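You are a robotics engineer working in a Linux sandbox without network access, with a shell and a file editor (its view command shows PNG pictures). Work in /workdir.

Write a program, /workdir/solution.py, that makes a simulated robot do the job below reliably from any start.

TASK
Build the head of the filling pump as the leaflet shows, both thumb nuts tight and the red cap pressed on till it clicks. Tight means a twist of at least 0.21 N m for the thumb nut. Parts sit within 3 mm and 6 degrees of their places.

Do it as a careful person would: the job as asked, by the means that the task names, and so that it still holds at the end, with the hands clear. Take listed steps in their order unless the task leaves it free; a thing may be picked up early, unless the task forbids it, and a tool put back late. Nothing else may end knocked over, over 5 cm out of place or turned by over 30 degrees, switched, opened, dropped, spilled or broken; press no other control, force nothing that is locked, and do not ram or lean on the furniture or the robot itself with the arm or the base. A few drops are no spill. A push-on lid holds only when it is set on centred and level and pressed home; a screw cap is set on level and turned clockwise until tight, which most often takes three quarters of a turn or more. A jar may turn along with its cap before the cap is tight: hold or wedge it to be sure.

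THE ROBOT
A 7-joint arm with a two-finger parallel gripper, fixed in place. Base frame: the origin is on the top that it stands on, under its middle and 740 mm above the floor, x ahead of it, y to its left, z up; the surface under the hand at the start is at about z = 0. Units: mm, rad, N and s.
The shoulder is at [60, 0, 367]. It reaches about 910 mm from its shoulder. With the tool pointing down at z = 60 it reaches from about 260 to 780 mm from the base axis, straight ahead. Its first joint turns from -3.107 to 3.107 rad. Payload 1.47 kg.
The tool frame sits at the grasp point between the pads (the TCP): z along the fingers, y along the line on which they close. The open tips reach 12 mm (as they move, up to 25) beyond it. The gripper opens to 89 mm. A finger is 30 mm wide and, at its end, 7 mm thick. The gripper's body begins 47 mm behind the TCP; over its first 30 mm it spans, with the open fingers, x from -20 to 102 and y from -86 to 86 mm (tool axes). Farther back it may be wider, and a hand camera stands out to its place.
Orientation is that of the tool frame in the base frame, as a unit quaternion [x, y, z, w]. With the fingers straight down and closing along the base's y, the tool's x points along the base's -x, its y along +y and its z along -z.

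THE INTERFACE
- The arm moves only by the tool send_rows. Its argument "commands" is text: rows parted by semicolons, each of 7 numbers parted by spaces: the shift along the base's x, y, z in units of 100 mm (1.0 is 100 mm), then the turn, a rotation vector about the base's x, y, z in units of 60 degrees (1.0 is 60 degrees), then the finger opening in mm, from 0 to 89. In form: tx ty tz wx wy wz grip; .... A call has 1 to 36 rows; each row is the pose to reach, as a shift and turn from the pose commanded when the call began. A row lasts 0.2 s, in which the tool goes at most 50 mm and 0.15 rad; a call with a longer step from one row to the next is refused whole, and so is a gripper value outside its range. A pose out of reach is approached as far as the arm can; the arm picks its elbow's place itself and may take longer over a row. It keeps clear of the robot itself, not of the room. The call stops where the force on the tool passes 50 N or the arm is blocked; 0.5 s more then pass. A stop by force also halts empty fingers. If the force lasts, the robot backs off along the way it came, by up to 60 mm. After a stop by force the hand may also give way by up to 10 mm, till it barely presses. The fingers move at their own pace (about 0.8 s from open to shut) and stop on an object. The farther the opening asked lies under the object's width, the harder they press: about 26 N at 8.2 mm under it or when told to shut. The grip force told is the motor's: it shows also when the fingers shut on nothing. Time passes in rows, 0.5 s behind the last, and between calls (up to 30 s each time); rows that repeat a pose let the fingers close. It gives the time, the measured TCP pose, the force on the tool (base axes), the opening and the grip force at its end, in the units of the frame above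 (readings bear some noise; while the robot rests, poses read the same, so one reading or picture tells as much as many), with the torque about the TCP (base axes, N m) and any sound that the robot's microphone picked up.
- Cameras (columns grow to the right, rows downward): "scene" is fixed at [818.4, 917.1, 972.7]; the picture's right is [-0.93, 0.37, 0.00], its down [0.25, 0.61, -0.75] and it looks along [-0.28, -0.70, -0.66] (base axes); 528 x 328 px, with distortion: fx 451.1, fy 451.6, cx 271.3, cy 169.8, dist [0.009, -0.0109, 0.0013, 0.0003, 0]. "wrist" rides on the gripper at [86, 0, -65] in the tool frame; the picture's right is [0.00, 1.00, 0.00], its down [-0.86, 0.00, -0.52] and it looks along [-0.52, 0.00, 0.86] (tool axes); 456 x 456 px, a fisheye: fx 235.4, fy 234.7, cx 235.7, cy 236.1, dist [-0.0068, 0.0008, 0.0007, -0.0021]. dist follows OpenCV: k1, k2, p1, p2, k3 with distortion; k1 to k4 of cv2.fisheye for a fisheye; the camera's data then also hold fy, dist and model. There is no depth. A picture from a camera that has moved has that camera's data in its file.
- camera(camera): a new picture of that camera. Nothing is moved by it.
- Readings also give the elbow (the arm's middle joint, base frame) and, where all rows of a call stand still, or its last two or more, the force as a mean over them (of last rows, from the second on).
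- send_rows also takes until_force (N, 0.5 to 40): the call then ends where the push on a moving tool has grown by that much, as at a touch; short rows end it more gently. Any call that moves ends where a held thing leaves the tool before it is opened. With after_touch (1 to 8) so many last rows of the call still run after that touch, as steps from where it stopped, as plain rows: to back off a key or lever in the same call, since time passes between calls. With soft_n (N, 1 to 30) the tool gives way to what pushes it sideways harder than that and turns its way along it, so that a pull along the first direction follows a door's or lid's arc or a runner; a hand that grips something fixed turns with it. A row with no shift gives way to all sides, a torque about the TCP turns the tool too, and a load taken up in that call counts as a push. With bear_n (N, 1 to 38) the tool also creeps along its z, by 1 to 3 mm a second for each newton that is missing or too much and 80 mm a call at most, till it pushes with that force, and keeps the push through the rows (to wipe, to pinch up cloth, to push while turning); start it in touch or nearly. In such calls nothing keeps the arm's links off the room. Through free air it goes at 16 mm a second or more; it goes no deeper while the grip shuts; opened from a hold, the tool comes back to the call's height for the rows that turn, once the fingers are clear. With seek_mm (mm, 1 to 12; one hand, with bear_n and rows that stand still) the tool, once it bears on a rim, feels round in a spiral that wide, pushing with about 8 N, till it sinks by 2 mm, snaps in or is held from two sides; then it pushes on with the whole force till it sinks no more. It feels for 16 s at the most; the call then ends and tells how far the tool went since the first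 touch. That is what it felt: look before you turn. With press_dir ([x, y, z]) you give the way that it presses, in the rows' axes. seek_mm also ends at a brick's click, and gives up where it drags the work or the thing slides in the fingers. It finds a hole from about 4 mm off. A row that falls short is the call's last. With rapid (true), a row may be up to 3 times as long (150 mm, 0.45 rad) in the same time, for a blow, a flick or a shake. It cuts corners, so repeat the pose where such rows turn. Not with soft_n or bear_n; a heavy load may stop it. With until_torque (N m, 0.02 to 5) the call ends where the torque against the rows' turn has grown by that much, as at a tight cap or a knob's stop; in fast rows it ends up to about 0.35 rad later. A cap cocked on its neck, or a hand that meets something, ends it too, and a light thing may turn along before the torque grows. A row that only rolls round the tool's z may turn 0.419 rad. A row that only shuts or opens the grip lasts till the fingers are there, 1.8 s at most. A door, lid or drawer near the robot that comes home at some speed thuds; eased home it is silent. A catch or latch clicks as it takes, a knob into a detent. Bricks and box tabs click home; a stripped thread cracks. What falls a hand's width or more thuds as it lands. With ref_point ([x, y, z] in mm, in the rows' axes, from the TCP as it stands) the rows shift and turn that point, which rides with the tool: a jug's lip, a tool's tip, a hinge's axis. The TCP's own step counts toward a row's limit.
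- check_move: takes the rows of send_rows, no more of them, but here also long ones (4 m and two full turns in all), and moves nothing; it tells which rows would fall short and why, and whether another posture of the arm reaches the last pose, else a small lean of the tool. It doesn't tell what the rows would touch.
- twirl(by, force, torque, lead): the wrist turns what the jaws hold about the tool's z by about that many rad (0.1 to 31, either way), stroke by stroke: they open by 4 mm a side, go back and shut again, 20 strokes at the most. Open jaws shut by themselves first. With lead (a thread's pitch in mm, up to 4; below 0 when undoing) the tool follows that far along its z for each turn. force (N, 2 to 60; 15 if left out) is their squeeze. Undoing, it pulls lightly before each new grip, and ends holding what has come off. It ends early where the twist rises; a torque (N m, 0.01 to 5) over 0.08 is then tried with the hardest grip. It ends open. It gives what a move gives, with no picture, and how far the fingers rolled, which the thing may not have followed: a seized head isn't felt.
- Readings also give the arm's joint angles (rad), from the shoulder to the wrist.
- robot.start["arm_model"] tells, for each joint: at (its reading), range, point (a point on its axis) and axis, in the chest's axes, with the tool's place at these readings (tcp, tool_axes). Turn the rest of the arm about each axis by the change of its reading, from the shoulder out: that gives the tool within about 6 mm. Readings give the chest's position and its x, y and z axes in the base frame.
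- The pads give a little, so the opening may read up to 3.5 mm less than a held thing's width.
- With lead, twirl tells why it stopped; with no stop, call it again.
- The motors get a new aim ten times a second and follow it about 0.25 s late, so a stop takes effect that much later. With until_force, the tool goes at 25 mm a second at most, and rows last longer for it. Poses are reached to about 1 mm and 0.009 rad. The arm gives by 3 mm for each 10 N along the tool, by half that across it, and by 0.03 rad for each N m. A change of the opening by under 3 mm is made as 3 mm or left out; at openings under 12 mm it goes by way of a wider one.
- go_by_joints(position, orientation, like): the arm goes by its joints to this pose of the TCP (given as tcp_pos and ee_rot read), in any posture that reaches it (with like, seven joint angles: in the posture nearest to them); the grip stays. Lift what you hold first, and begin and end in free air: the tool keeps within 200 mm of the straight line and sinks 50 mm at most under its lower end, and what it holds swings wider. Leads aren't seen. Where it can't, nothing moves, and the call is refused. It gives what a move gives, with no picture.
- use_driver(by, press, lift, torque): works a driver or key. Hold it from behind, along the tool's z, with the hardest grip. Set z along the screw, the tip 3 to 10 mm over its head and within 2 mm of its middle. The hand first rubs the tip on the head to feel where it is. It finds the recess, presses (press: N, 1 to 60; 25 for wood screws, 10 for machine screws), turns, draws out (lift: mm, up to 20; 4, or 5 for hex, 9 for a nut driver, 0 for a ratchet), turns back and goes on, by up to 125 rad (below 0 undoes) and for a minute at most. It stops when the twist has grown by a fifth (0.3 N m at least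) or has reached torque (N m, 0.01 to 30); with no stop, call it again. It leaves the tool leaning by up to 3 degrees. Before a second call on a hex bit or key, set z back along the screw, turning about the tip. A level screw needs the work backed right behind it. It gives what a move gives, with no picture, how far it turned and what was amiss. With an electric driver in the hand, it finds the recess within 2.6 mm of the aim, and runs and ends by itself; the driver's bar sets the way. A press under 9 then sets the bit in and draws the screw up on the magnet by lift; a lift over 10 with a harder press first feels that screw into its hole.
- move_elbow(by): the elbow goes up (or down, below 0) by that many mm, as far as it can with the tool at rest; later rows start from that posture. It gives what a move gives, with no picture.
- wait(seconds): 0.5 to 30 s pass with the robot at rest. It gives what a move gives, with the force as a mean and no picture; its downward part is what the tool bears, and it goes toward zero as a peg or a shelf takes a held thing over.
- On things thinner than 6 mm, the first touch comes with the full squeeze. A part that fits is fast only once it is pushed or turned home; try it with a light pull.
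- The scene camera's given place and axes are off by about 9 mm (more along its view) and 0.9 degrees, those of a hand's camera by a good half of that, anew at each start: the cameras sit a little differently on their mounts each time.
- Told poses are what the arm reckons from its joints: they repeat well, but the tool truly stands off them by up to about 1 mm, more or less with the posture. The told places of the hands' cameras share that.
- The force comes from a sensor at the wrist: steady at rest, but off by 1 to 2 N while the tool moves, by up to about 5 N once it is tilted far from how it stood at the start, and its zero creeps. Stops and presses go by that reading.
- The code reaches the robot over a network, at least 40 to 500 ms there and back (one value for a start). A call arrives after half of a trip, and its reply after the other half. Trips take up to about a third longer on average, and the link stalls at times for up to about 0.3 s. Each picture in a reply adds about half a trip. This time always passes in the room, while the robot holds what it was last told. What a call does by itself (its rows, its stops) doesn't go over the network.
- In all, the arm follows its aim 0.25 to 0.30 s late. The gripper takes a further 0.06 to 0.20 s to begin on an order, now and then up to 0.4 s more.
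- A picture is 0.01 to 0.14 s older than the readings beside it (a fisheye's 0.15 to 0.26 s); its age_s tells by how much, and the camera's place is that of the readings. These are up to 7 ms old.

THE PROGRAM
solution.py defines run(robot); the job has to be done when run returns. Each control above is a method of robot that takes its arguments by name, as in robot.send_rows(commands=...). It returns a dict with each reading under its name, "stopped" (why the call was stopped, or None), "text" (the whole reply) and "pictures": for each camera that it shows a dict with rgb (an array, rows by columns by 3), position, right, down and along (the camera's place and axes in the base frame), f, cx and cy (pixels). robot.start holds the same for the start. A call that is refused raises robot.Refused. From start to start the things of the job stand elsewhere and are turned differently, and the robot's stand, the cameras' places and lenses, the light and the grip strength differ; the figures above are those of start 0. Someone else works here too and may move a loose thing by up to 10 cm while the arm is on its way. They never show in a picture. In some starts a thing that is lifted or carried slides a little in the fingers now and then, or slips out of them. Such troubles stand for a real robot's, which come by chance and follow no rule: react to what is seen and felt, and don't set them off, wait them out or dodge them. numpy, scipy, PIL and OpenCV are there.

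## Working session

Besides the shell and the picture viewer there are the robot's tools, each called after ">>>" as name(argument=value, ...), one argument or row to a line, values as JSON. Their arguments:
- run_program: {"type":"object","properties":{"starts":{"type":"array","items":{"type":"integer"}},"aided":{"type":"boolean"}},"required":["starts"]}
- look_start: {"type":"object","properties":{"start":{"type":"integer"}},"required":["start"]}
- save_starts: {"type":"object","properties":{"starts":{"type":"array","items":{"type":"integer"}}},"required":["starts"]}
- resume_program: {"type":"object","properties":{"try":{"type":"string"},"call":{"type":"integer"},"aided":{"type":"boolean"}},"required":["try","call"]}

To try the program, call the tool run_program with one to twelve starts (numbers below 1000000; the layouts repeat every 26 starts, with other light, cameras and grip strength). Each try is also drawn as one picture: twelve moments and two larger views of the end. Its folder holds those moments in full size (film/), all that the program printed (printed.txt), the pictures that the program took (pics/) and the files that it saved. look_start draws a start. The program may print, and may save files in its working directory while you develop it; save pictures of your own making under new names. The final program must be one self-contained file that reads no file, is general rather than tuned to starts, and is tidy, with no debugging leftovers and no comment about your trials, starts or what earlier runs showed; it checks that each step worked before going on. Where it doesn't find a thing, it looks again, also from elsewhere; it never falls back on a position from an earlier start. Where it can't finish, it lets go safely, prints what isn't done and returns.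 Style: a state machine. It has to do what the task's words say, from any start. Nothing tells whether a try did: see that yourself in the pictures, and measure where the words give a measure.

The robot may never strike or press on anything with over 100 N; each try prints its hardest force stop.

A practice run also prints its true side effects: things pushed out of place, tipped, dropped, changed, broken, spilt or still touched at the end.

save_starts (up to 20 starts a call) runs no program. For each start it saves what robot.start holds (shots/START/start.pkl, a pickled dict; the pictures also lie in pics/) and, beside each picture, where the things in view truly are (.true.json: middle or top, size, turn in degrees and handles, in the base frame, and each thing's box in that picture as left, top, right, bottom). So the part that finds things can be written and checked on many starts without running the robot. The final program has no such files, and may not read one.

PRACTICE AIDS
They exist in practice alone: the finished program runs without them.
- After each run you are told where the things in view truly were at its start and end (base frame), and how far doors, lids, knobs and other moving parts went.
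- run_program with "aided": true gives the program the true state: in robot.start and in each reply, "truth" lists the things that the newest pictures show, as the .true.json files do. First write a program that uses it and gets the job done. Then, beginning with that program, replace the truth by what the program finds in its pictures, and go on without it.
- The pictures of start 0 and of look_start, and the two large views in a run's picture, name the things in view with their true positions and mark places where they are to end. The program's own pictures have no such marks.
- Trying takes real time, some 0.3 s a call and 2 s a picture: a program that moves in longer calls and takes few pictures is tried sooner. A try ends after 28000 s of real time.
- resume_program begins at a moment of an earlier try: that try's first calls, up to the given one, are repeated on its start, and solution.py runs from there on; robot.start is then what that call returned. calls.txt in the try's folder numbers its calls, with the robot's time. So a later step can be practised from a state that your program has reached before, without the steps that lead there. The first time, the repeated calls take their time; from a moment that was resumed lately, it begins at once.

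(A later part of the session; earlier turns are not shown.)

```bash
cd /workdir && cat src/17_parts.py src/20_view.py
```

```text
# ---------------------------------------------------------------- the parts

QUARTER = np.pi / 2
PAD_HALF = 15.0
PICK_ROOM = 12.0
RELEASE_ROOM = 8.0

# Fingers closing along `yaw` on an upright line at x, y that reaches over zs, where the part is that wide;
# margins: how near to the pads' edge that line may come, where their middle cannot get to it.
Pinch = collections.namedtuple("Pinch", "x y yaw width zs cost margins", defaults=[0.0, (3.5, 5.5, 9.0)])
# The tool's frame in the part's.
Grip = collections.namedtuple("Grip", "tool width cost")


class Kind:
    """A sort of part: how it looks, how it may lie and how it may be held.

    folds: how often it repeats in a full turn, 0 if it is round. tint: the logarithms of its brightness,
    red to green and blue to green against the table's, then how far brightness and hue may stray.
    tumbles: the turns that bring it from upright to its other ways of lying.
    """

    def __init__(self, name, shape, folds, tint, pinches=(), tumbles=(), reversible=False, painted=None):
        self.name, self.shape, self.folds, self.tint, self.pinches = name, shape, folds, tint, pinches
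        self.painted = painted or shape
        self.height = shape.wire[:, 2].max()
        self.spins = [Pose.flat(0, 0, 0, yaw) for yaw in np.linspace(0, 2 * np.pi, folds or 24, endpoint=False)]
        reverse = Pose(self.height * UP, turn([0, np.pi, 0]))
        self.alike = self.spins + [reverse @ spin for spin in self.spins if reversible]
        self.rests = [self.resting(turn(tumble)) for tumble in [(0, 0, 0), *tumbles]]

    def resting(self, axes):
        points = self.shape.wire @ axes.T
        return Pose(-np.append((points.min(0) + points.max(0))[:2] / 2, points[:, 2].min()), axes)

    def likeness(self, colour):
        red, green, blue = np.moveaxis(np.log(colour + 0.02), -1, 0)
        bright, warm, cold, stray, hue_stray = self.tint
        return np.exp(-0.5 * ((((red + green + blue) / 3 - bright) / stray) ** 2
                              + ((red - green - warm) ** 2 + (blue - green - cold) ** 2) / hue_stray ** 2))

    def grips(self):
        """All ways to put the pads on it, the surest first."""
        grips, steepest = [], 180 if any(rest.R[2, 2] < -0.9 for rest in self.rests) else 90
        for pinch, side, pitch in itertools.product(self.pinches, (0, np.pi) if self.folds else (0,),
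                                                    np.radians(np.arange(-steepest, steepest + 1, 10))):
            frame = Pose.flat(pinch.x, pinch.y, 0, pinch.yaw + side - QUARTER)
            axes = turn([0, np.pi - pitch, 0])
            line = spread(*pinch.zs, 2 * np.ptp(pinch.zs))[:, None] * UP
            end, inward = (pinch.zs[0], 1) if abs(pitch) < QUARTER + 0.01 else (pinch.zs[1], -1)
            asides = PAD_HALF * abs(np.cos(pitch)) - np.array(pinch.margins)
            for aside, inset in itertools.product([0, *asides, *-asides], (-2.0, 2.0, 4.5, 9.0)):
                tips = Pose((aside, 0, end + inward * (inset + PAD_HALF * abs(np.sin(pitch)))), axes)
                x, _, z = tips.local(line).T
                pressed = (np.abs(x) < PAD_HALF - 1) & (z < -0.5) & (z > -28)
                tool = frame @ tips @ Pose(-fingertip(pinch.width) * UP)
                hand = Body(hand_at(round(pinch.width + PICK_ROOM)), tool)
                if pressed.sum() >= 9 and hand.clearance(Body(self.shape), 2.0) > 1:
                    cost = pinch.cost + 20 / min(pressed.sum(), 32) + 0.03 * abs(x[pressed].mean())
                    grips.append(Grip(tool, pinch.width, cost))
        return sorted(grips, key=lambda grip: grip.cost)


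class Part(Body):
    def __init__(self, kind, pose):
        super().__init__(kind.shape, pose)
        self.kind = kind


ON_SIDE, ON_END, OVER = (QUARTER, 0, 0), (0, QUARTER, 0), (np.pi, 0, 0)
BLOCK_KIND = Kind("pin block", PIN_BLOCK, 2, (-0.8, -0.04, 0.06, 0.3, 0.1))
PIN_KIND = Kind("roller pin", PIN, 0, (0.0, -0.02, 0.03, 1.0, 0.08), [Pinch(0, 0, 0, 10, (18, 43))],
                [ON_SIDE], reversible=True)
ROLLER_KIND = Kind("roller", ROLLER, 0, (0.2, 0.02, -0.05, 0.3, 0.06), [Pinch(0, 0, 0, 26, (0, 22))],
                   [ON_SIDE], reversible=True)
STAR_KIND = Kind("rotor star", STAR, 3, (-0.65, -0.44, 0.47, 0.6, 0.2), [Pinch(0, 0, 0, 24, (8, 18))], [OVER])
TRACK_KIND = Kind("curved track", TRACK, 1, (-0.85, 0.0, 0.02, 0.35, 0.1),
                  [Pinch(*polar(49, a)[:2], a, 16, (28, 58), 2 * abs(a - QUARTER), ())
                   for a in QUARTER + np.array([0, -0.4, 0.4, -0.8, 0.8])], [ON_SIDE], reversible=True)
GUIDE_KIND = Kind("tube guide", GUIDE, 2, (-0.45, -0.55, -0.36, 0.6, 0.2),
                  [Pinch(0, 0, QUARTER, 18, (14, 42), 0, ()), Pinch(0, 0, 0, 70, (14, 42), 0.3, (9.0,))],
                  [ON_SIDE, OVER, ON_END])
COVER_KIND = Kind("cover", COVER, 2, (-0.28, 0.44, -0.49, 0.6, 0.2),
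                  [Pinch(0, 41, 0, 12, (6, 20), 0, ()), Pinch(0, 41, QUARTER, 28, (6, 20), 0.5, ())], painted=LUGS)
NUT_KIND = Kind("thumb nut", NUT, 0, (0.0, -0.01, 0.03, 1.0, 0.07), [Pinch(0, 0, 0, NUT_WIDTH, (6, 16))], [OVER])
CAP_KIND = Kind("red cap", CAP, 0, (-0.45, 0.72, -0.04, 0.6, 0.22), [Pinch(0, 0, 0, 22, (0, 16.5))], [ON_SIDE, OVER])

KINDS = [BLOCK_KIND, ROLLER_KIND, STAR_KIND, TRACK_KIND, GUIDE_KIND, COVER_KIND, NUT_KIND, CAP_KIND, PIN_KIND]

# The leaflet's steps: a part's seat in the housing's frame, how far above it the part first meets its
# guides, and how far above it the part comes to rest before it is screwed or pressed home.
Step = collections.namedtuple("Step", "kind seat rim rest", defaults=[0.0])
STEPS = [
    *[Step(PIN_KIND, Pose(polar(SOCKET_RADIUS, a, 75)), 11) for a in SOCKETS],
    *[Step(ROLLER_KIND, Pose(polar(SOCKET_RADIUS, a, 86)), 33) for a in SOCKETS],
    Step(STAR_KIND, Pose((0, 0, 108)), 41),
    Step(TRACK_KIND, Pose((0, 0, DECK)), 80.5),
    Step(GUIDE_KIND, Pose((0, FRAME_Y, DECK)), 8.5),
    Step(COVER_KIND, Pose((0, 0, 128)), 22.5),
    *[Step(NUT_KIND, Pose((x, 0, 134)), 16.5, 7.2) for x in STUDS],
    Step(CAP_KIND, Pose((0, 0, 136)), 13, 10),
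]
# ---------------------------------------------------------------- pictures

def edge_field(image, usable, floor):
    """Edges as complex numbers: the angle is twice the gradient's, the length nears 1 on a clear edge."""
    gradient = cv2.Sobel(image, cv2.CV_32F, 1, 0, scale=0.125) + 1j * cv2.Sobel(image, cv2.CV_32F, 0, 1, scale=0.125)
    tensor = (gradient * gradient).mean(-1)
    grain = np.median(np.abs(tensor[usable])) if usable.any() else 0.0
    return (tensor / (np.abs(tensor) + floor ** 2 + 8 * grain)).astype(np.complex64)


class View:
    """One picture of the hand's camera. Its frame is the told one, corrected by the camera's true mounting."""

    def __init__(self, picture, tool, gap, mount):
        self.rgb = picture["rgb"].astype(np.float32)
        self.focal = np.array([picture["f"], picture.get("fy", picture["f"])])
        self.middle = np.array([picture["cx"], picture["cy"]])
        self.size = np.array(self.rgb.shape[1::-1])
        self.dist = picture["dist"]
        axes = np.stack([picture["right"], picture["down"], picture["along"]], 1)
        self.told = Pose(picture["position"], Rotation.from_matrix(axes).as_matrix())
        self.tool, self.mount = tool, mount
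        self.hand = Body(hand_at(round(gap), camera=False), tool)
        self.smooth = cv2.GaussianBlur(np.sqrt(self.rgb + 4) * 22, (0, 0), 0.6)
        open_part = np.zeros(self.rgb.shape[:2], bool)
        open_part[self.size[1] // 7:self.size[1] * 4 // 7, self.size[0] // 7:self.size[0] * 6 // 7] = True
        field = edge_field(self.smooth, open_part, 2.0)
        self.edges = np.dstack([field.real, field.imag])
        self.ground = np.median(self.rgb[open_part], axis=0)

    @property
    def pose(self):
        return self.told.nudged(self.mount)

    def pixels(self, points, pose=None):
        x, y, z = np.moveaxis((pose or self.pose).local(points), -1, 0)
        r = np.maximum(np.hypot(x, y), 1e-9)
        angle = np.minimum(np.arctan2(r, z), 1.5)
        scale = angle * np.polyval([*self.dist[3::-1], 1], angle * angle) / r
        return np.stack([x * scale, y * scale], -1) * self.focal + self.middle

    def sees(self, points, bodies=()):
        pixels, eye = self.pixels(points), self.pose.p
        seen = ((pixels > 3) & (pixels < self.size - 4)).all(-1)
        seen &= np.linalg.norm(pixels - self.middle, axis=-1) < 0.52 * self.size[0]
        for body in [self.hand, *bodies]:
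            seen &= ~body.hides(points, eye)
        return seen

    @staticmethod
    def sample(image, pixels):
        flat = pixels.astype(np.float32).reshape(-1, 2)
        padded = np.pad(flat, ((0, 512 - len(flat) % 512), (0, 0))).reshape(-1, 512, 2)
        values = cv2.remap(image, padded, None, cv2.INTER_LINEAR)
        return values.reshape(-1, image.shape[2])[:len(flat)].reshape(*pixels.shape[:-1], image.shape[2])

    def find_edges(self, pixels, normals, reach):
        """Along each normal: the offset of the likeliest edge, and its strength."""
        offsets = np.arange(-reach - 1, reach + 1.01, 0.5)
        profile = self.sample(self.smooth, pixels[:, None] + normals[:, None] * offsets[:, None])
        slope = np.sqrt(((profile[:, 2:] - profile[:, :-2]) ** 2).mean(-1))
        inner = slope[:, 1:-1]
        peak = (inner >= slope[:, :-2]) & (inner > slope[:, 2:])
        weight = np.exp(-0.5 * (offsets[2:-2] / (0.6 * reach)) ** 2)
        best = np.argmax(peak * np.sqrt(inner) * weight, 1)
        rows = np.arange(len(best))
        a, b, c = (slope[rows, best + i] for i in range(3))
        shift = 0.25 * (a - c) / np.minimum(a - 2 * b + c, -1e-6)
        return offsets[best + 2] + np.clip(shift, -0.25, 0.25), b * peak[rows, best]

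    def outline(self, body, others=()):
        """The body's edges, in its own frame, that this picture should show."""
        edges = body.shape.edges(body.pose.local(self.pose.p))
        return edges[self.sees(body.pose(edges[:, 0]), others)]

    def trace(self, edges, pose, camera=None):
        """Where edges fall in the picture, and their normals there."""
        pixels = self.pixels(pose(edges[:, 0]), camera)
        along = unit(self.pixels(pose(edges[:, 0] + 0.1 * edges[:, 1]), camera) - pixels)
        return pixels, along[:, ::-1] * [-1, 1]

    def accord(self, pixels, normals):
        """From -1 to 1: how clearly the picture has edges with these normals at these pixels."""
        x, y = normals.T
        return (self.sample(self.edges, pixels) * np.stack([x * x - y * y, 2 * x * y], 1)).sum(-1)

    def agreement(self, body, others=()):
        return self.accord(*self.trace(self.outline(body, others), body.pose))


def settle(shape, views, frames, play, others, reaches):
    """Fits figures, each free by about its `play`, so that the shape's edges fall on those in the views.

    frames(figures, view) gives the shape's frame and the camera's.
    """
    figures, ones = np.zeros(len(play)), np.eye(len(play))
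    outlines = [view.outline(Body(shape, frames(figures, view)[0]), others) for view in views]
    for reach in reaches:
        slopes, offsets, trust = [], [], []
        for view, edges in zip(views, outlines):
            pixels, normals = view.trace(edges, *frames(figures * play, view))
            offset, strength = view.find_edges(pixels, normals, reach)
            moved = [frames((figures + 0.01 * one) * play, view) for one in ones]
            slopes.append(np.stack([100 * ((view.pixels(pose(edges[:, 0]), camera) - pixels) * normals).sum(1)
                                    for pose, camera in moved], 1))
            offsets.append(offset)
            trust.append(np.clip(strength / 15, 0, 1) ** 2)
        slopes, offsets, trust = map(np.concatenate, (slopes, offsets, trust))
        step = np.zeros(len(play))
        for scale in (reach, reach / 2, reach / 4, reach / 5):
            weights = trust / (1 + ((offsets - slopes @ step) / scale) ** 2)
            step = np.linalg.solve((slopes.T * weights) @ slopes + ones, (slopes.T * weights) @ offsets - figures)
        figures += step
    return figures * play


class Chart:
    """Views laid flat onto level planes over a square of the table, and merged."""

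    COARSE = 4

    def __init__(self, views, centre, reach, cell, bodies):
        self.views, self.cell, self.bodies = views, cell, bodies
        self.count = int(2 * reach / cell / self.COARSE + 1)
        self.corner = np.asarray(centre[:2]) - (self.count * self.COARSE - 1) * cell / 2
        self.layer = functools.cache(self.lay)

    def points(self, z=0.0, every=1):
        steps = (np.arange(self.count * self.COARSE // every) * every + (every - 1) / 2) * self.cell
        x, y = np.meshgrid(self.corner[0] + steps, self.corner[1] + steps)
        return np.dstack([x, y, np.full_like(x, z)])

    def lay(self, z):
        """At this height: the edge field, the colour against the table's, and where any view sees."""
        points, size = self.points(z, self.COARSE), (self.count * self.COARSE,) * 2
        edges, colour, total = 0, 0, 1e-6
        for view in self.views:
            ray = view.pose.p - points
            sharpness = view.sees(points, self.bodies) * 300 ** 3 * np.abs(ray[..., 2]) / (ray * ray).sum(-1) ** 2
            weight = cv2.resize(sharpness.astype(np.float32), size)
            pixels = cv2.resize(view.pixels(points).astype(np.float32), size)
            flat = cv2.GaussianBlur(cv2.remap(view.smooth, pixels, None, cv2.INTER_LINEAR), (0, 0), 0.6)
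            edges = edges + weight * edge_field(flat, weight > 0, 2.0)
            colour = colour + weight[..., None] * cv2.remap(view.rgb, pixels, None, cv2.INTER_LINEAR) / view.ground
            total = total + weight
        return ndimage.gaussian_filter(edges / total, 0.6), colour / total[..., None], total > 1e-3

    def matches(self, shape, rest, period, wanted, count):
        """The best places for the shape, resting so, among the cells that are wanted: (score, frame) pairs."""
        edges = shape.edges(rest.local(1e4 * UP))
        edges = edges[shape.distance(edges[:, 0] - edges[:, 2] + 6 * rest.R[2]) > 0]
        points, tangents = rest(edges[:, 0]), edges[:, 1] @ rest.R.T
        chosen = np.flatnonzero(np.abs(tangents[:, 2]) < 0.9)
        chosen = chosen[spread(0, len(chosen), min(len(chosen), 80)).astype(int)]
        heights, layers = np.unique(4 * np.round(points[chosen, 2] / 4), return_inverse=True)
        places = (points[chosen, 0] + 1j * points[chosen, 1]) / self.cell
        facing = -np.exp(-2j * np.arctan2(tangents[chosen, 1], tangents[chosen, 0]))
        border = int(np.abs(places).max() + 2)
        fields = np.pad([self.layer(z)[0] for z in heights], ((0, 0), (border, border), (border, border)))
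        rows, columns = np.nonzero(wanted)
        cells = (rows + border) * fields.shape[2] + columns + border
        best, yaws = np.zeros(wanted.shape), np.zeros(wanted.shape)
        for yaw in spread(0, period, period * np.abs(places).max() / 1.5):
            turned = np.round(places * np.exp(1j * yaw))
            offsets = ((layers * fields.shape[1] + turned.imag) * fields.shape[2] + turned.real).astype(int)
            phases = (facing * np.exp(-2j * yaw) / len(facing)).astype(np.complex64)
            score = (fields.ravel()[cells[:, None] + offsets] @ phases).real
            better = score > best[rows, columns]
            best[rows[better], columns[better]], yaws[rows[better], columns[better]] = score[better], yaw
        rows, columns = np.nonzero((best == ndimage.maximum_filter(best, int(16 / self.cell))) & (best > 0.05))
        ranked = sorted(zip(best[rows, columns], rows, columns), reverse=True)[:count]
        return [(score, Pose.flat(*self.corner + self.cell * np.array([column, row]), 0, yaws[row, column]) @ rest)
                for score, row, column in ranked]
```

```bash
cd /workdir && cat src/25_finding.py src/55_table.py
```

```text
# ---------------------------------------------------------------- finding things

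def slid(pose, figures):
    """A frame shifted over the table and turned about the upright."""
    return Pose(pose.p + [figures[0], figures[1], 0], turn(UP * figures[2]) @ pose.R)


def fit_on_level(shape, pose, views, others, play=(4, 4, 0.1), reaches=(4, 3, 2, 1.5, 1.5)):
    return slid(pose, settle(shape, views, lambda figures, view: (slid(pose, figures), view.pose), play, others, reaches))


def support(body, views, others):
    """How well the views bear the body's edges out (-1 to 1), and how many edge points they show."""
    agreement = np.concatenate([view.agreement(body, others) for view in views])
    return agreement.sum() / (len(agreement) + 5), len(agreement)


def find_housing(views, centre, reach, cell):
    chart = Chart(views, centre, reach, cell, ROBOT)
    edges, _, seen = chart.layer(DISC)
    busy = ndimage.uniform_filter(np.abs(edges), int(60 / cell)) > 0.2
    found = chart.matches(HOUSING, Pose(), 2 * np.pi, busy & seen, 1)
    return Body(HOUSING, found[0][1]) if found and found[0][0] > 0.27 else None


def calibrate(spot, views):
    """The housing's frame and the camera's mounting that make these near views of it agree, and their least support."""
    play = np.array([10, 10, 0.1, 4, 4, 4, 0.008, 0.008, 0.008])
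    marks = HOUSING.wire[::20]
    singles = [(view, body.pose) for view in views if (body := find_housing([view], spot, 150, 2.0))]
    groups = [[(view, other) for view, other in singles if np.all(np.less(pose.apart(other), (35, 0.25)))]
              for _, pose in singles]
    if not groups:
        return 0.0, None, None
    group, fits = max(groups, key=len), []
    targets = [(view, view.pixels(pose(marks), view.told)) for view, pose in group]

    def frames(figures, view):
        return slid(group[0][1], figures), view.told.nudged(figures[3:])

    def misfit(figures, depth):
        misses = [3 * figures / play, [100 * (figures[5] - depth)]]
        for view, pixels in targets:
            pose, camera = frames(figures, view)
            misses.append(0.2 * (view.pixels(pose(marks), camera) - pixels).ravel())
        return np.concatenate(misses)

    for depth in range(-21, 22, 7):
        figures = optimize.least_squares(misfit, depth * np.eye(9)[5], x_scale=play, loss="soft_l1", args=[depth]).x
        for reaches in ((5, 4, 3, 3), (3, 2, 2, 1.5)):
            figures = figures + settle(HOUSING, views, lambda f, view: frames(figures + f, view), play, [], reaches)
        pose, supports = slid(group[0][1], figures), []
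        for view in views:
            edges = view.outline(Body(HOUSING, pose))
            supports.append(view.accord(*view.trace(edges, *frames(figures, view))).mean())
        fits.append((min(supports), pose, figures[3:]))
    return max(fits, key=lambda fit: fit[0])


def find_leaflet(views, housing):
    chart = Chart(views, housing.pose((0, 200, 0)), 450, 4.0, [housing])
    behind = housing.pose.local(chart.points())
    wanted = (np.abs(behind[..., 0]) < 220) & (np.abs(behind[..., 1] - 290) < 90)
    found = chart.matches(LEAFLET, Pose.flat(0, 0, 0, housing.pose.yaw - 0.4), 0.8, wanted, 4)
    bodies = [Body(LEAFLET, fit_on_level(LEAFLET, pose, views, [housing])) for _, pose in found]
    return max(bodies, key=lambda body: support(body, views, [housing])[0], default=None)


def belief(part, views, others):
    """From 0 to about 0.8: how well the views show this part here, by its edges and its colour."""
    kind, colours = part.kind, []
    for view in views:
        edges = view.outline(Body(kind.painted, part.pose), others)
        pixels = view.pixels(part.pose([edges[:, 0] - 3 * edges[:, 2], edges[:, 0] + 16 * edges[:, 2]]))
        colours.append(view.sample(view.rgb, pixels) / view.ground)
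    likeness = kind.likeness(np.concatenate(colours, 1))
    inside, around = likeness.sum(1) / (likeness.shape[1] + 1)
    blurred = max(0, around - max(0.45, kind.likeness(np.ones(3))))
    return support(part, views, others)[0] * np.clip(0.25 + 1.5 * inside, 0, 1) * max(0, 1 - 3 * blurred)


def search(kind, rest, chart, area, others, count):
    """The likeliest places in an area for a part that rests so, as (belief, part) pairs."""
    edges, colour, _ = chart.layer(4 * np.round(rest(kind.painted.wire)[:, 2].max() / 4))
    cue = area * ndimage.uniform_filter(kind.likeness(colour) * np.abs(edges), int(2 * kind.painted.radius / chart.cell))
    period = 2 * np.pi if abs(rest.R[2, 2]) < 0.9 else 2 * np.pi / kind.folds if kind.folds else 0
    if kind.shape.radius > 30:
        cue[1::2] = cue[:, 1::2] = 0
    wanted = cue > max(0.01, np.sort(cue, None)[-min(cue.size, 20000 if period else 80000)])
    parts = [Part(kind, fit_on_level(kind.shape, pose, chart.views, others))
             for _, pose in chart.matches(kind.shape, rest, period, wanted, count)]
    return [(belief(part, chart.views, others), part) for part in parts]


def fit_upright(shape, pose, views, others, shifts):
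    """Fits the shape near each of these shifts up from its frame, as (support, frame) pairs."""
    fits = []
    for start in (pose.shifted(shift * UP) for shift in shifts):
        figures = settle(shape, views, lambda f, view: (slid(start, f).shifted(f[3] * UP), view.pose),
                         (0.7, 0.7, 0.03, 0.4), others, (4, 3, 2, 1.5))
        body = Body(shape, slid(start, figures).shifted(figures[3] * UP))
        fits.append((support(body, views, others)[0], body.pose))
    return fits


def fit_in_hand(kind, hold, view, others):
    """The held part's frame in the tool's, allowing for its having slid down between the pads."""
    steady, *slides = fit_upright(kind.shape, view.tool @ hold, [view], others, [0, *range(-4, -17, -2)])
    best = max(slides, key=lambda fit: fit[0])
    return view.tool.inverse() @ (best if best[0] > max(steady[0] + 0.08, 0.3) else steady)[1]
# ---------------------------------------------------------------- the state of the table

FOUND = 0.33
HINTED = 0.22
THERE = 0.28
ARRIVAL = 180.0


class Table:
    """What is known to stand where."""

    def __init__(self):
        self.housing = None
        self.fixed, self.loose, self.fitted = list(ROBOT), [], []
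        self.hints, self.occupied, self.pins_in_block = [], [], len(PIN_HOLES)

    def bodies(self, *but):
        return [body for body in self.fixed + self.loose + self.fitted if body not in but]

    def of_kind(self, kind):
        return [part for part in self.loose if part.kind is kind]

    def missing(self, kind):
        needed = 1 if kind is BLOCK_KIND else sum(step.kind is kind for step in STEPS[len(self.fitted):])
        if kind is PIN_KIND and not self.of_kind(BLOCK_KIND):
            needed -= self.pins_in_block
        return needed - len(self.of_kind(kind))

    def pins_of(self, block):
        return [pin for pin in self.of_kind(PIN_KIND)
                if block.kind is BLOCK_KIND and block.distance(pin.middle) < 12 and abs(pin.pose.R[2, 2]) > 0.9]

    def holder(self, part):
        """The block that a pin stands in; any other part goes by itself."""
        return next((block for block in self.of_kind(BLOCK_KIND) if part in self.pins_of(block)), part)

    def add(self, part, views):
        self.loose.append(part)
        self.occupied.append(part.middle)
        self.hints = [(kind, spot) for kind, spot in self.hints if kind is not part.kind or self.missing(kind)]
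        if part.kind is BLOCK_KIND:
            pins = [Part(PIN_KIND, part.pose @ Pose((x, 0, PIN_FOOT))) for x in PIN_HOLES]
            self.loose += sorted(pins, key=lambda pin: -support(pin, views, [part])[0])[:self.pins_in_block]

    def take(self, part):
        self.pins_in_block -= self.holder(part) is not part
        self.loose.remove(part)

    def forget(self, part):
        part = self.holder(part)
        self.loose = [other for other in self.loose if other is not part and other not in self.pins_of(part)]
        self.hints.insert(0, (part.kind, part.middle))

    def levels(self):
        """The faces that a fallen part may lie on, as frames and half sizes."""
        faces = [(self.housing.pose.shifted(z * UP), half) for z, half in ((DECK, (100, 85)), (DISC, (30, 30)))]
        faces += [(part.pose.shifted(COVER_TOP * UP), (84, 60))
                  for part in self.loose + self.fitted if part.kind is COVER_KIND]
        return faces + [(Pose((0, 40, 100)), (140, 175))]

    def take_stock(self, views, centre, reach, cell, fallen=False):
        """Adds the missing parts that the views show around the centre; fallen ones may lie any way, anywhere."""
        chart, found = Chart(views, centre, reach, cell, self.fixed), []
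        levels = [(Pose(R=self.housing.pose.R), (np.inf, np.inf))] + (self.levels() if fallen else [])
        for kind, (face, half) in itertools.product(KINDS, levels):
            area = (np.abs(face.local(chart.points())[..., :2]) < half).all(-1)
            for rest in kind.rests[:None if fallen else 1] if self.missing(kind) > 0 and area.any() else []:
                found += search(kind, Pose(face.p * UP, face.R) @ rest, chart, area, self.bodies(), self.missing(kind) + 4)
        for certainty, part in sorted(found, key=lambda pair: -pair[0]):
            if self.missing(part.kind) > 0 and room_round(part, self.bodies(), 1.0) > -2.5:
                if certainty > FOUND:
                    self.add(part, views)
                elif certainty > HINTED and len(views) > 1:
                    self.hints.append((part.kind, part.middle))

    def follow(self, part, view):
        """Fits a loose part to a near view anew. False if the view shows that it is not there."""
        part = self.holder(part)
        others = self.bodies(part)
        whole = len(part.shape.edges(part.pose.local(view.pose.p)))
        if np.linalg.norm(view.pose.p - part.middle) > 380 or len(view.outline(part, others)) < 0.4 * whole:
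            return True
        there = Part(part.kind, fit_on_level(part.shape, part.pose, [view], others, reaches=(6, 4, 3, 2, 1.5, 1.5)))
        if support(there, [view], others)[0] < THERE:
            self.forget(part)
            return False
        change = there.pose @ part.pose.inverse()
        for moved in self.pins_of(part) + [part]:
            moved.pose = change @ moved.pose
        return True

    def review(self, view):
        """Follows all loose parts in a view, and looks for those that have left their places. True if none has."""
        gone = [part for part in list(self.loose)
                if part in self.loose and self.holder(part) is part and not self.follow(part, view)]
        for part in gone:
            self.take_stock([view], part.middle, 160, 1.5)
        return not gone

    def spare_places(self, part, rest):
        """Frames in which the part rests so on open table, among where things have stood and in easy reach."""
        corners = np.array([0 * UP, *self.occupied, *self.housing.pose(CASE_CORNERS)], np.float32)
        hull, others, radius = cv2.convexHull(corners[:, :2].copy()), self.bodies(part), part.shape.radius
        spots = np.concatenate([SHOULDER * [1, 1, 0] + polar(r, np.arange(-1.7, 1.7, 0.06)) for r in range(300, 601, 25)])
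        spots = spots[[cv2.pointPolygonTest(hull, spot[:2].tolist(), True) > radius / 3 for spot in spots]]
        room = np.min([body.distance(spots + z * UP) for body in others for z in (10, 80)], axis=0)
        merit = np.minimum(room - radius, 110) - 0.06 * np.linalg.norm(spots - part.middle, axis=1)
        frames = [Pose.flat(*spot, yaw) @ rest @ alike for spot in spots[np.argsort(-merit)[:12:6]]
                  for yaw in spread(0, 2 * np.pi, 12) for alike in part.kind.alike[::len(part.kind.spins)]]
        return [frame for frame in frames if room_round(Body(part.shape, frame), others, 13.0) > 12]

    def seats(self, step):
        """The frames that a step's part may have in its seat, and how high over them it arrives."""
        return [self.housing.pose @ step.seat @ alike for alike in step.kind.alike], ARRIVAL - step.seat.p[2]

    def when_needed(self, part):
        """The step for which the part is last needed, and the other bodies that will be there by then."""
        index = max(i for i, step in enumerate(STEPS) if step.kind is part.kind)
        built = [Part(step.kind, self.housing.pose @ step.seat) for step in STEPS[:index]]
        return STEPS[index], self.fixed + built + [other for other in self.loose
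                                                   if other.kind not in [step.kind for step in STEPS[:index + 1]]]
```

```bash
cd /workdir && cat src/60_assembly.py
```

```text
# ---------------------------------------------------------------- the job

LONGEST_SLIDE = 16.0
NUT_TORQUE = 0.3
NUT_PITCH = 1.25
CLICK_FORCE = 30.0
PATIENCE = 8

# Where to try a part that does not go in: shifts along the pads and across them, and a twist.
NUDGES = [(0, 0, 0), (-1.4, 0, 0), (1.4, 0, 0), (0, 1.2, 0), (0, -1.2, 0), (-2.8, 0, 0), (2.8, 0, 0),
          (-0.7, 0, 0.03), (0.7, 0, -0.03), (-4.2, 0, 0), (4.2, 0, 0)]
TURNING_GRIP = Grip(hand_frame((0, 0, 5 + fingertip(NUT_WIDTH)), 0), NUT_WIDTH + 6, 0)
PUSHING_GRIP = Grip(hand_frame((0, 0, CAP_KIND.height + fingertip(0)), 0), 0, 0)


class Assembly:
    """The state machine: each state does one thing, checks it, and returns the next state."""

    def __init__(self, robot):
        self.arm, self.table = Arm(robot), Table()
        self.views = [self.arm.first_view]
        self.part = self.plan = self.hold = self.goal = None
        self.way_back, self.avoid, self.urgent, self.setbacks = [], [], [], 0
        self.felt_home = self.secured = False

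    def run(self):
        state = self.survey
        while state:
            try:
                state = state()
            except Exception as trouble:
                state = None if state in (self.give_up, self.finish) else self.setback(trouble, self.recover)
        left = [step.kind.name for step in STEPS[len(self.table.fitted):]]
        print("Not done, still to be fitted: " + ", ".join(left) if left else "The pump head is built.")

    # What the states are made of

    @property
    def step(self):
        return STEPS[len(self.table.fitted)]

    @property
    def seat(self):
        return self.table.housing.pose @ self.step.seat

    def setback(self, reason, state):
        print("Setback:", reason)
        self.setbacks += 1
        return state if self.setbacks <= PATIENCE else self.give_up

    def planner(self, *without):
        return Planner(self.arm, self.table.bodies(*without), self.avoid)

    def holding(self):
        return self.hold is not None and self.arm.gap > self.plan.grip.width - 4.5

    def travel(self, joints):
        """Goes to a posture through free air. False if the held part is lost on the way."""
        if joints is None:
            raise Stuck("out of reach")
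        load = self.hold and Body(self.part.shape, self.hold)
        for stop in self.planner().route(joints, self.arm.gap, load):
            arrived = self.arm.swing(stop)
            if load and not self.holding():
                return False
            if not arrived:
                raise Stuck("the arm stopped on its way " + self.arm.stopped)
        return True

    def reach(self, stance):
        """Travels to where a stance's way begins; one that cannot be reached stays shunned."""
        self.avoid.append(stance.tool)
        kept = self.travel(stance.open_way.joints)
        self.avoid.pop()
        return kept

    def look_from(self, joints):
        self.travel(joints)
        return self.arm.look()

    def descend(self, tool, way):
        """Goes in to a tool frame along its way, gently. False if something is in it."""
        self.way_back = []
        for last, frame in itertools.pairwise([*way.frames[::-1], Pose()]):
            self.way_back.insert(0, tool @ last)
            if not self.arm.move(tool @ frame, 5.0, until_force=6) and self.arm.tool.apart(tool)[0] > 2:
                return False
        return True

    def back_out(self):
        """Leaves by the way that is kept for it, gently round its corners."""
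        while self.way_back:
            self.arm.move(self.way_back.pop(0), 10.0, **({"until_force": 10} if self.way_back else {}))

    def let_go(self, height):
        """Opens, and lifts the fingertips to this height or at least clear of the part."""
        self.hold = None
        self.arm.fingers(self.plan.grip.width + RELEASE_ROOM)
        self.way_back = [self.arm.tool.shifted(max(50, height - self.arm.tool((0, 0, 25))[2]) * UP)]
        self.back_out()

    def hemmed_in(self, part):
        """Whether a part lies so near the pump that it could not be taken once the parts before it are fitted."""
        if part.kind in (BLOCK_KIND, PIN_KIND) or part.clearance(self.table.housing, 90.0) >= 90:
            return False
        step, bodies = self.table.when_needed(part)
        return not Planner(self.arm, bodies).plan(part, *self.table.seats(step), rivals=0)

    def errands(self, parts):
        """What to move, where to and from how high, best first: a part to its seat, else to where it can be taken
        anew, else what lies next to it out of the way. Parts that would get hemmed in go before all of these."""
        table = self.table
        while self.urgent:
            part = self.urgent.pop()
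            if part in table.loose:
                yield part, table.spare_places(part, part.kind.rests[0]), LIFT
        for part in parts:
            yield part, *table.seats(self.step)
        for rest, part in itertools.product(self.step.kind.rests[:2], parts):
            yield part, table.spare_places(part, rest), LIFT
        for part in sorted(table.loose, key=lambda other: other.clearance(parts[0], 90.0)):
            if part.kind not in (BLOCK_KIND, self.step.kind) and part.clearance(parts[0], 90.0) < 90:
                yield part, table.spare_places(part, part.kind.rests[0]), LIFT

    def bring(self, places, rise, state):
        """Takes the held part over the best of these places. The state to go on with; None if none will do."""
        put = self.planner().put(Grip(self.hold.inverse(), self.plan.grip.width, 0), places, rise)
        if put:
            self.goal = put.tool @ self.hold
            return state if self.reach(put) else self.lose
        return None

    def check_hold(self):
        if self.part.kind is not PIN_KIND:
            self.hold = fit_in_hand(self.part.kind, self.hold, self.arm.look(), self.table.bodies())

    def aim(self, height, along=0.0, across=0.0, twist=0.0):
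        """The tool's frame that has the held part this high over its goal, and nudged so."""
        closing = unit((self.goal @ self.hold.inverse()).R[:, 1] * [1, 1, 0])
        place = slid(self.goal, (0, 0, twist)).shifted(height * UP + along * np.cross(closing, UP) + across * closing)
        return place @ self.hold.inverse()

    def height(self):
        return (self.arm.tool @ self.hold).p[2] - self.goal.p[2]

    def sink(self):
        """Pushes the held part down for as long as it gives, slowly where it is to meet something."""
        rim, rest = self.step.rim, self.step.rest
        for depth, pace, force in ((max(rim - 4, rest + 2), 1.2, 6), (rest + 3, 2.5, 6), (rest - 4, 1.0, 4)):
            before = np.inf
            while self.holding() and depth + 0.8 < self.height() < before - 0.25:
                before = self.height()
                self.arm.shift((depth - before) * UP, pace, until_force=force, soft_n=2)
                if self.arm.stopped and self.height() < rest + 1.2:
                    return
            if self.height() > depth + 1.5:
                return

    def captive(self):
        """Whether the held part, eased off what it stands on, is held from two sides."""
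        self.arm.shift(2.5 * UP, 1.5)
        middle, held = self.arm.tool, True
        for side in SIDES:
            self.arm.move(middle.shifted(3 * side * middle.R[:, 1]), 0.6, until_force=4)
            held &= bool(self.arm.stopped)
            self.arm.move(middle, 1.5)
        self.arm.shift(-6 * UP, 1.0, until_force=6, soft_n=2)
        return held

    def is_home(self):
        """Whether the held part has come to rest in its seat, even if it has slid in the fingers meanwhile."""
        if self.height() > self.step.rest + 2:
            if self.part.kind is PIN_KIND:
                return self.height() < LONGEST_SLIDE and self.captive()
            self.check_hold()
        return self.height() < self.step.rest + 2

    def height_in_seat(self, expected):
        """How high the step's part is seen over its seat, by as many looks as that takes. None if it is not."""
        shape, others = self.step.kind.shape, self.table.bodies()
        heights, views = np.arange(0, self.step.rim + 4, 3.0), [self.arm.look()]
        while True:
            (score, pose), *fits = fit_upright(shape, self.seat, views, others, [expected, *heights])
            best, best_pose = max(fits, key=lambda fit: fit[0])
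            if score > THERE and score > best - 0.08 and (self.felt_home or len(views) > 1):
                return pose.p[2] - self.seat.p[2]
            if len(views) == 3:
                return best_pose.p[2] - self.seat.p[2] if best > THERE else None
            spot = self.seat(shape.middle) + expected * UP
            views.append(self.look_from(self.planner().vantage(spot, 220, [view.pose.p for view in views])))

    def outlooks(self, kind):
        """Postures to look for a part from, with the area that each shows: at the hints, then all round."""
        for spot in [spot for hinted, spot in self.table.hints if hinted is kind][:3]:
            spot, used = spot * [1, 1, 0], []
            spot[2] = (DECK + 10) * (self.table.housing.distance(spot + 30 * UP) < 0)
            for distance in (290, 330, 260):
                yield self.planner().vantage(spot, distance, used), spot, 220
                used.append(self.arm.tool(self.arm.camera.p))
        for tilt, radius, angles in ((0.0, 380, range(-120, 121, 30)), (-0.7, 620, range(100, -101, -25))):
            for angle in np.radians(angles):
                yield self.arm_at(ring_frame(angle, tilt=tilt)), SHOULDER + polar(radius, angle), 300

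    def arm_at(self, tool):
        return best_posture(tool, self.arm.limits)[0]

    def stand_over(self, grip, height):
        """Brings the empty hand, by this grip, to the step's part at this height over its seat."""
        places = [self.seat.shifted(height * UP) @ spin for spin in self.step.kind.spins]
        stance = self.planner().put(grip, places, 50)
        if not stance:
            raise Stuck(f"no way to the {self.step.kind.name} in its seat")
        self.arm.fingers(grip.width and grip.width + 6)
        self.reach(stance)
        if not self.descend(stance.tool, stance.open_way):
            self.avoid.append(stance.tool)
            raise Stuck(f"the hand did not get to the {self.step.kind.name} in its seat")
        self.arm.trim(stance.tool)

    # The states

    def survey(self):
        side = -1 if bearing(self.arm.tool.p) > 0 else 1
        for angles, tilt in (([-80, -40, 0, 40, 80], -0.3), ([60, 20, -20, -60], -0.1)):
            self.views += [self.look_from(self.arm_at(ring_frame(side * a, tilt=tilt))) for a in np.radians(angles)]
            self.table.housing = find_housing(self.views, (300, 0), 560, 4.0)
            if self.table.housing:
                return self.measure
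        print("The pump is nowhere to be seen.")
        return self.give_up

    def measure(self):
        table, housing = self.table, self.table.housing
        table.fixed = [*ROBOT, housing]
        near = [self.look_from(self.arm_at(hand_frame(housing.pose.p + z * UP, bearing(housing.pose.p) + heading)))
                for heading, z in zip(spread(0, 2 * np.pi, 4), (225, 255, 225, 255))]
        clarity, pose, mount = calibrate(housing.pose.p, near)
        if clarity < 0.45:
            return self.setback("the pump is not clearly seen", self.survey)
        housing.pose, self.arm.mount[:] = pose, mount
        self.views += near
        table.fixed += filter(None, [Body(BACKDROP, pose), find_leaflet(self.views, housing)])
        table.take_stock(self.views, (250, 0), 800, 2.0)
        self.urgent = list(filter(self.hemmed_in, table.loose))
        return self.choose

    def choose(self):
        if len(self.table.fitted) == len(STEPS):
            return self.finish
        parts = self.table.of_kind(self.step.kind)
        if not parts:
            return self.seek
        parts.sort(key=lambda part: -room_round(part, self.table.bodies(part, self.table.holder(part)), 60.0))
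        for part, places, rise in self.errands(parts):
            self.plan = places and self.planner(part).plan(part, places, rise)
            if self.plan:
                self.part, part.pose = part, self.plan.pick.tool @ self.plan.grip.tool.inverse()
                return self.approach
        self.table.forget(parts[0])
        self.avoid.clear()
        return self.setback(f"no way to take the {self.step.kind.name}", self.seek)

    def seek(self):
        kind = self.step.kind
        in_block = kind is PIN_KIND and self.table.pins_in_block and not self.table.of_kind(BLOCK_KIND)
        self.arm.fingers(89)
        for joints, spot, reach in self.outlooks(BLOCK_KIND if in_block else kind):
            with contextlib.suppress(Stuck):
                view = self.look_from(joints)
                self.table.review(view)
                self.table.take_stock([view], spot, reach, 1.5, fallen=True)
            if self.table.missing(kind) <= 0 or reach > 250 and self.table.of_kind(kind):
                return self.choose
        print(f"The {kind.name} is nowhere to be seen.")
        return self.give_up

    def approach(self):
        part, pick, planned = self.part, self.plan.pick, self.part.pose
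        self.arm.fingers(self.plan.grip.width + PICK_ROOM)
        self.reach(pick)
        steady = self.table.review(self.arm.look())
        distance, angle = part.pose.apart(planned)
        if not steady or distance > 3 or angle > 0.06:
            return self.setback("things are not where they were", self.choose)
        if self.descend(part.pose @ self.plan.grip.tool, pick.open_way):
            return self.grasp
        touched = bool(self.arm.stopped)
        self.back_out()
        self.avoid.append(pick.tool)
        if touched:
            self.table.forget(part)
        return self.setback(f"the hand did not get to the {part.kind.name}", self.choose)

    def grasp(self):
        part, grip = self.part, self.plan.grip
        if not self.table.follow(part, self.arm.look()):
            self.back_out()
            return self.setback(f"the {part.kind.name} has gone", self.choose)
        self.arm.trim(part.pose @ grip.tool)
        self.arm.fingers(grip.width - 10)
        if not -4 < self.arm.gap - grip.width < 2.5:
            self.arm.fingers(grip.width + PICK_ROOM)
            self.back_out()
            self.table.forget(part)
            return self.setback(f"the fingers missed the {part.kind.name}", self.choose)
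        self.table.take(part)
        self.hold = self.arm.tool.inverse() @ part.pose
        self.felt_home = self.secured = False
        self.way_back = [self.arm.tool @ frame for frame in self.plan.pick.loaded_way.frames]
        self.back_out()
        return self.carry

    def carry(self):
        if not self.holding():
            return self.lose
        self.check_hold()
        return self.part.kind is self.step.kind and self.bring(*self.table.seats(self.step), self.insert) or self.park

    def insert(self):
        step, self.way_back = self.step, [self.arm.tool]
        self.arm.move(self.aim(step.rim + 14), 5.0, until_force=6)
        if not self.holding():
            return self.lose
        self.check_hold()
        above = step.rim + 3
        for nudge in NUDGES:
            if self.arm.move(self.aim(above, *nudge), 2.0, until_force=6):
                self.arm.trim(self.aim(above, *nudge))
            self.sink()
            self.felt_home = self.holding() and self.is_home()
            if not self.holding():
                return self.lose
            if self.felt_home:
                return self.press if step.kind is CAP_KIND else self.release
            above = max(step.rim, self.height()) + 3
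            self.arm.shift((above - self.height()) * UP, 3.0)
        self.avoid.append(self.aim(0))
        self.back_out()
        return self.setback(f"the {step.kind.name} does not go in", self.park)

    def press(self):
        self.arm.shift((-self.height() - 12) * UP, 1.2, until_force=CLICK_FORCE)
        self.secured = bool(self.arm.heard)
        return self.release

    def release(self):
        self.let_go(ARRIVAL)
        return self.verify

    def verify(self):
        step = self.step
        height = self.height_in_seat(0 if self.secured else step.rest)
        if height is None:
            self.table.hints.insert(0, (step.kind, self.seat.p))
            return self.setback(f"the {step.kind.name} is not in its seat", self.seek)
        self.part.pose = self.seat.shifted(height * UP)
        if height > step.rest + 3:
            self.table.loose.append(self.part)
            return self.setback(f"the {step.kind.name} sits too high", self.choose)
        if step.rest and (height > 3 or not self.secured):
            return self.tighten if step.kind is NUT_KIND else self.push_home
        self.part.pose = self.seat
        self.table.fitted.append(self.part)
        self.part, self.setbacks = None, 0
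        self.avoid.clear()
        return self.choose

    def tighten(self):
        self.stand_over(TURNING_GRIP, self.part.pose.p[2] - self.seat.p[2])
        lowest_z = self.seat(TURNING_GRIP.tool.p)[2] - 2
        again, self.secured = self.secured, False
        for _ in range(6):
            if self.arm.tool.p[2] < lowest_z + 0.5:
                self.arm.shift(2 * UP, 2.0)
            left = 2 * np.pi * (self.arm.tool.p[2] - lowest_z) / NUT_PITCH
            self.secured = "torque asked" in self.arm.twirl(by=float(np.clip(left, 3, 31)), lead=NUT_PITCH, torque=NUT_TORQUE)
            if self.secured:
                break
        self.way_back = [self.arm.tool.shifted(50 * UP)]
        self.back_out()
        return self.verify if self.secured and not again else self.setback("the nut is not yet tight and down", self.verify)

    def push_home(self):
        self.stand_over(PUSHING_GRIP, self.step.rest + 3)
        self.arm.shift((-self.step.rest - 18) * UP, 1.2, until_force=CLICK_FORCE + 5)
        self.secured = bool(self.arm.heard or self.arm.stopped)
        self.back_out()
        return self.setback("the cap took a second push", self.verify)

    def park(self):
        for rest in self.part.kind.rests[:2]:
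            state = self.bring(self.table.spare_places(self.part, rest), LIFT, self.set_down)
            if state:
                return state
        raise Stuck(f"nowhere to put the {self.part.kind.name}")

    def set_down(self):
        self.way_back = [self.arm.tool]
        self.arm.move(self.aim(LONGEST_SLIDE), 5.0, until_force=6)
        self.arm.move(self.aim(-4), 1.0, until_force=4)
        if not self.holding():
            return self.lose
        self.part.pose = self.goal
        self.table.loose.append(self.part)
        self.let_go(LIFT)
        return self.setback(f"the {self.part.kind.name} had to be set aside", self.choose)

    def lose(self):
        spot = (self.arm.tool @ self.hold)(self.part.shape.middle)
        self.let_go(ARRIVAL)
        self.felt_home = False
        if np.linalg.norm((spot - self.seat(self.part.shape.middle))[:2]) < 30:
            return self.setback(f"the {self.part.kind.name} slipped out over its seat", self.verify)
        self.table.hints.insert(0, (self.part.kind, spot))
        return self.setback(f"the {self.part.kind.name} slipped out", self.seek)

    def recover(self):
        self.back_out()
        if not self.table.occupied:
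            return self.survey
        if self.hold:
            return self.carry
        return self.verify if self.part and self.part not in self.table.loose and self.felt_home else self.choose

    def give_up(self):
        self.back_out()
        if self.holding():
            with contextlib.suppress(Stuck):
                self.park()
            self.arm.shift((-4 - lowest(Body(self.part.shape, self.arm.tool @ self.hold))) * UP, 2.5, until_force=4)
            self.let_go(LIFT)
        return self.finish

    def finish(self):
        self.arm.shift(60 * UP, 10.0, until_force=10)
        return None


def run(robot):
    Assembly(robot).run()
```

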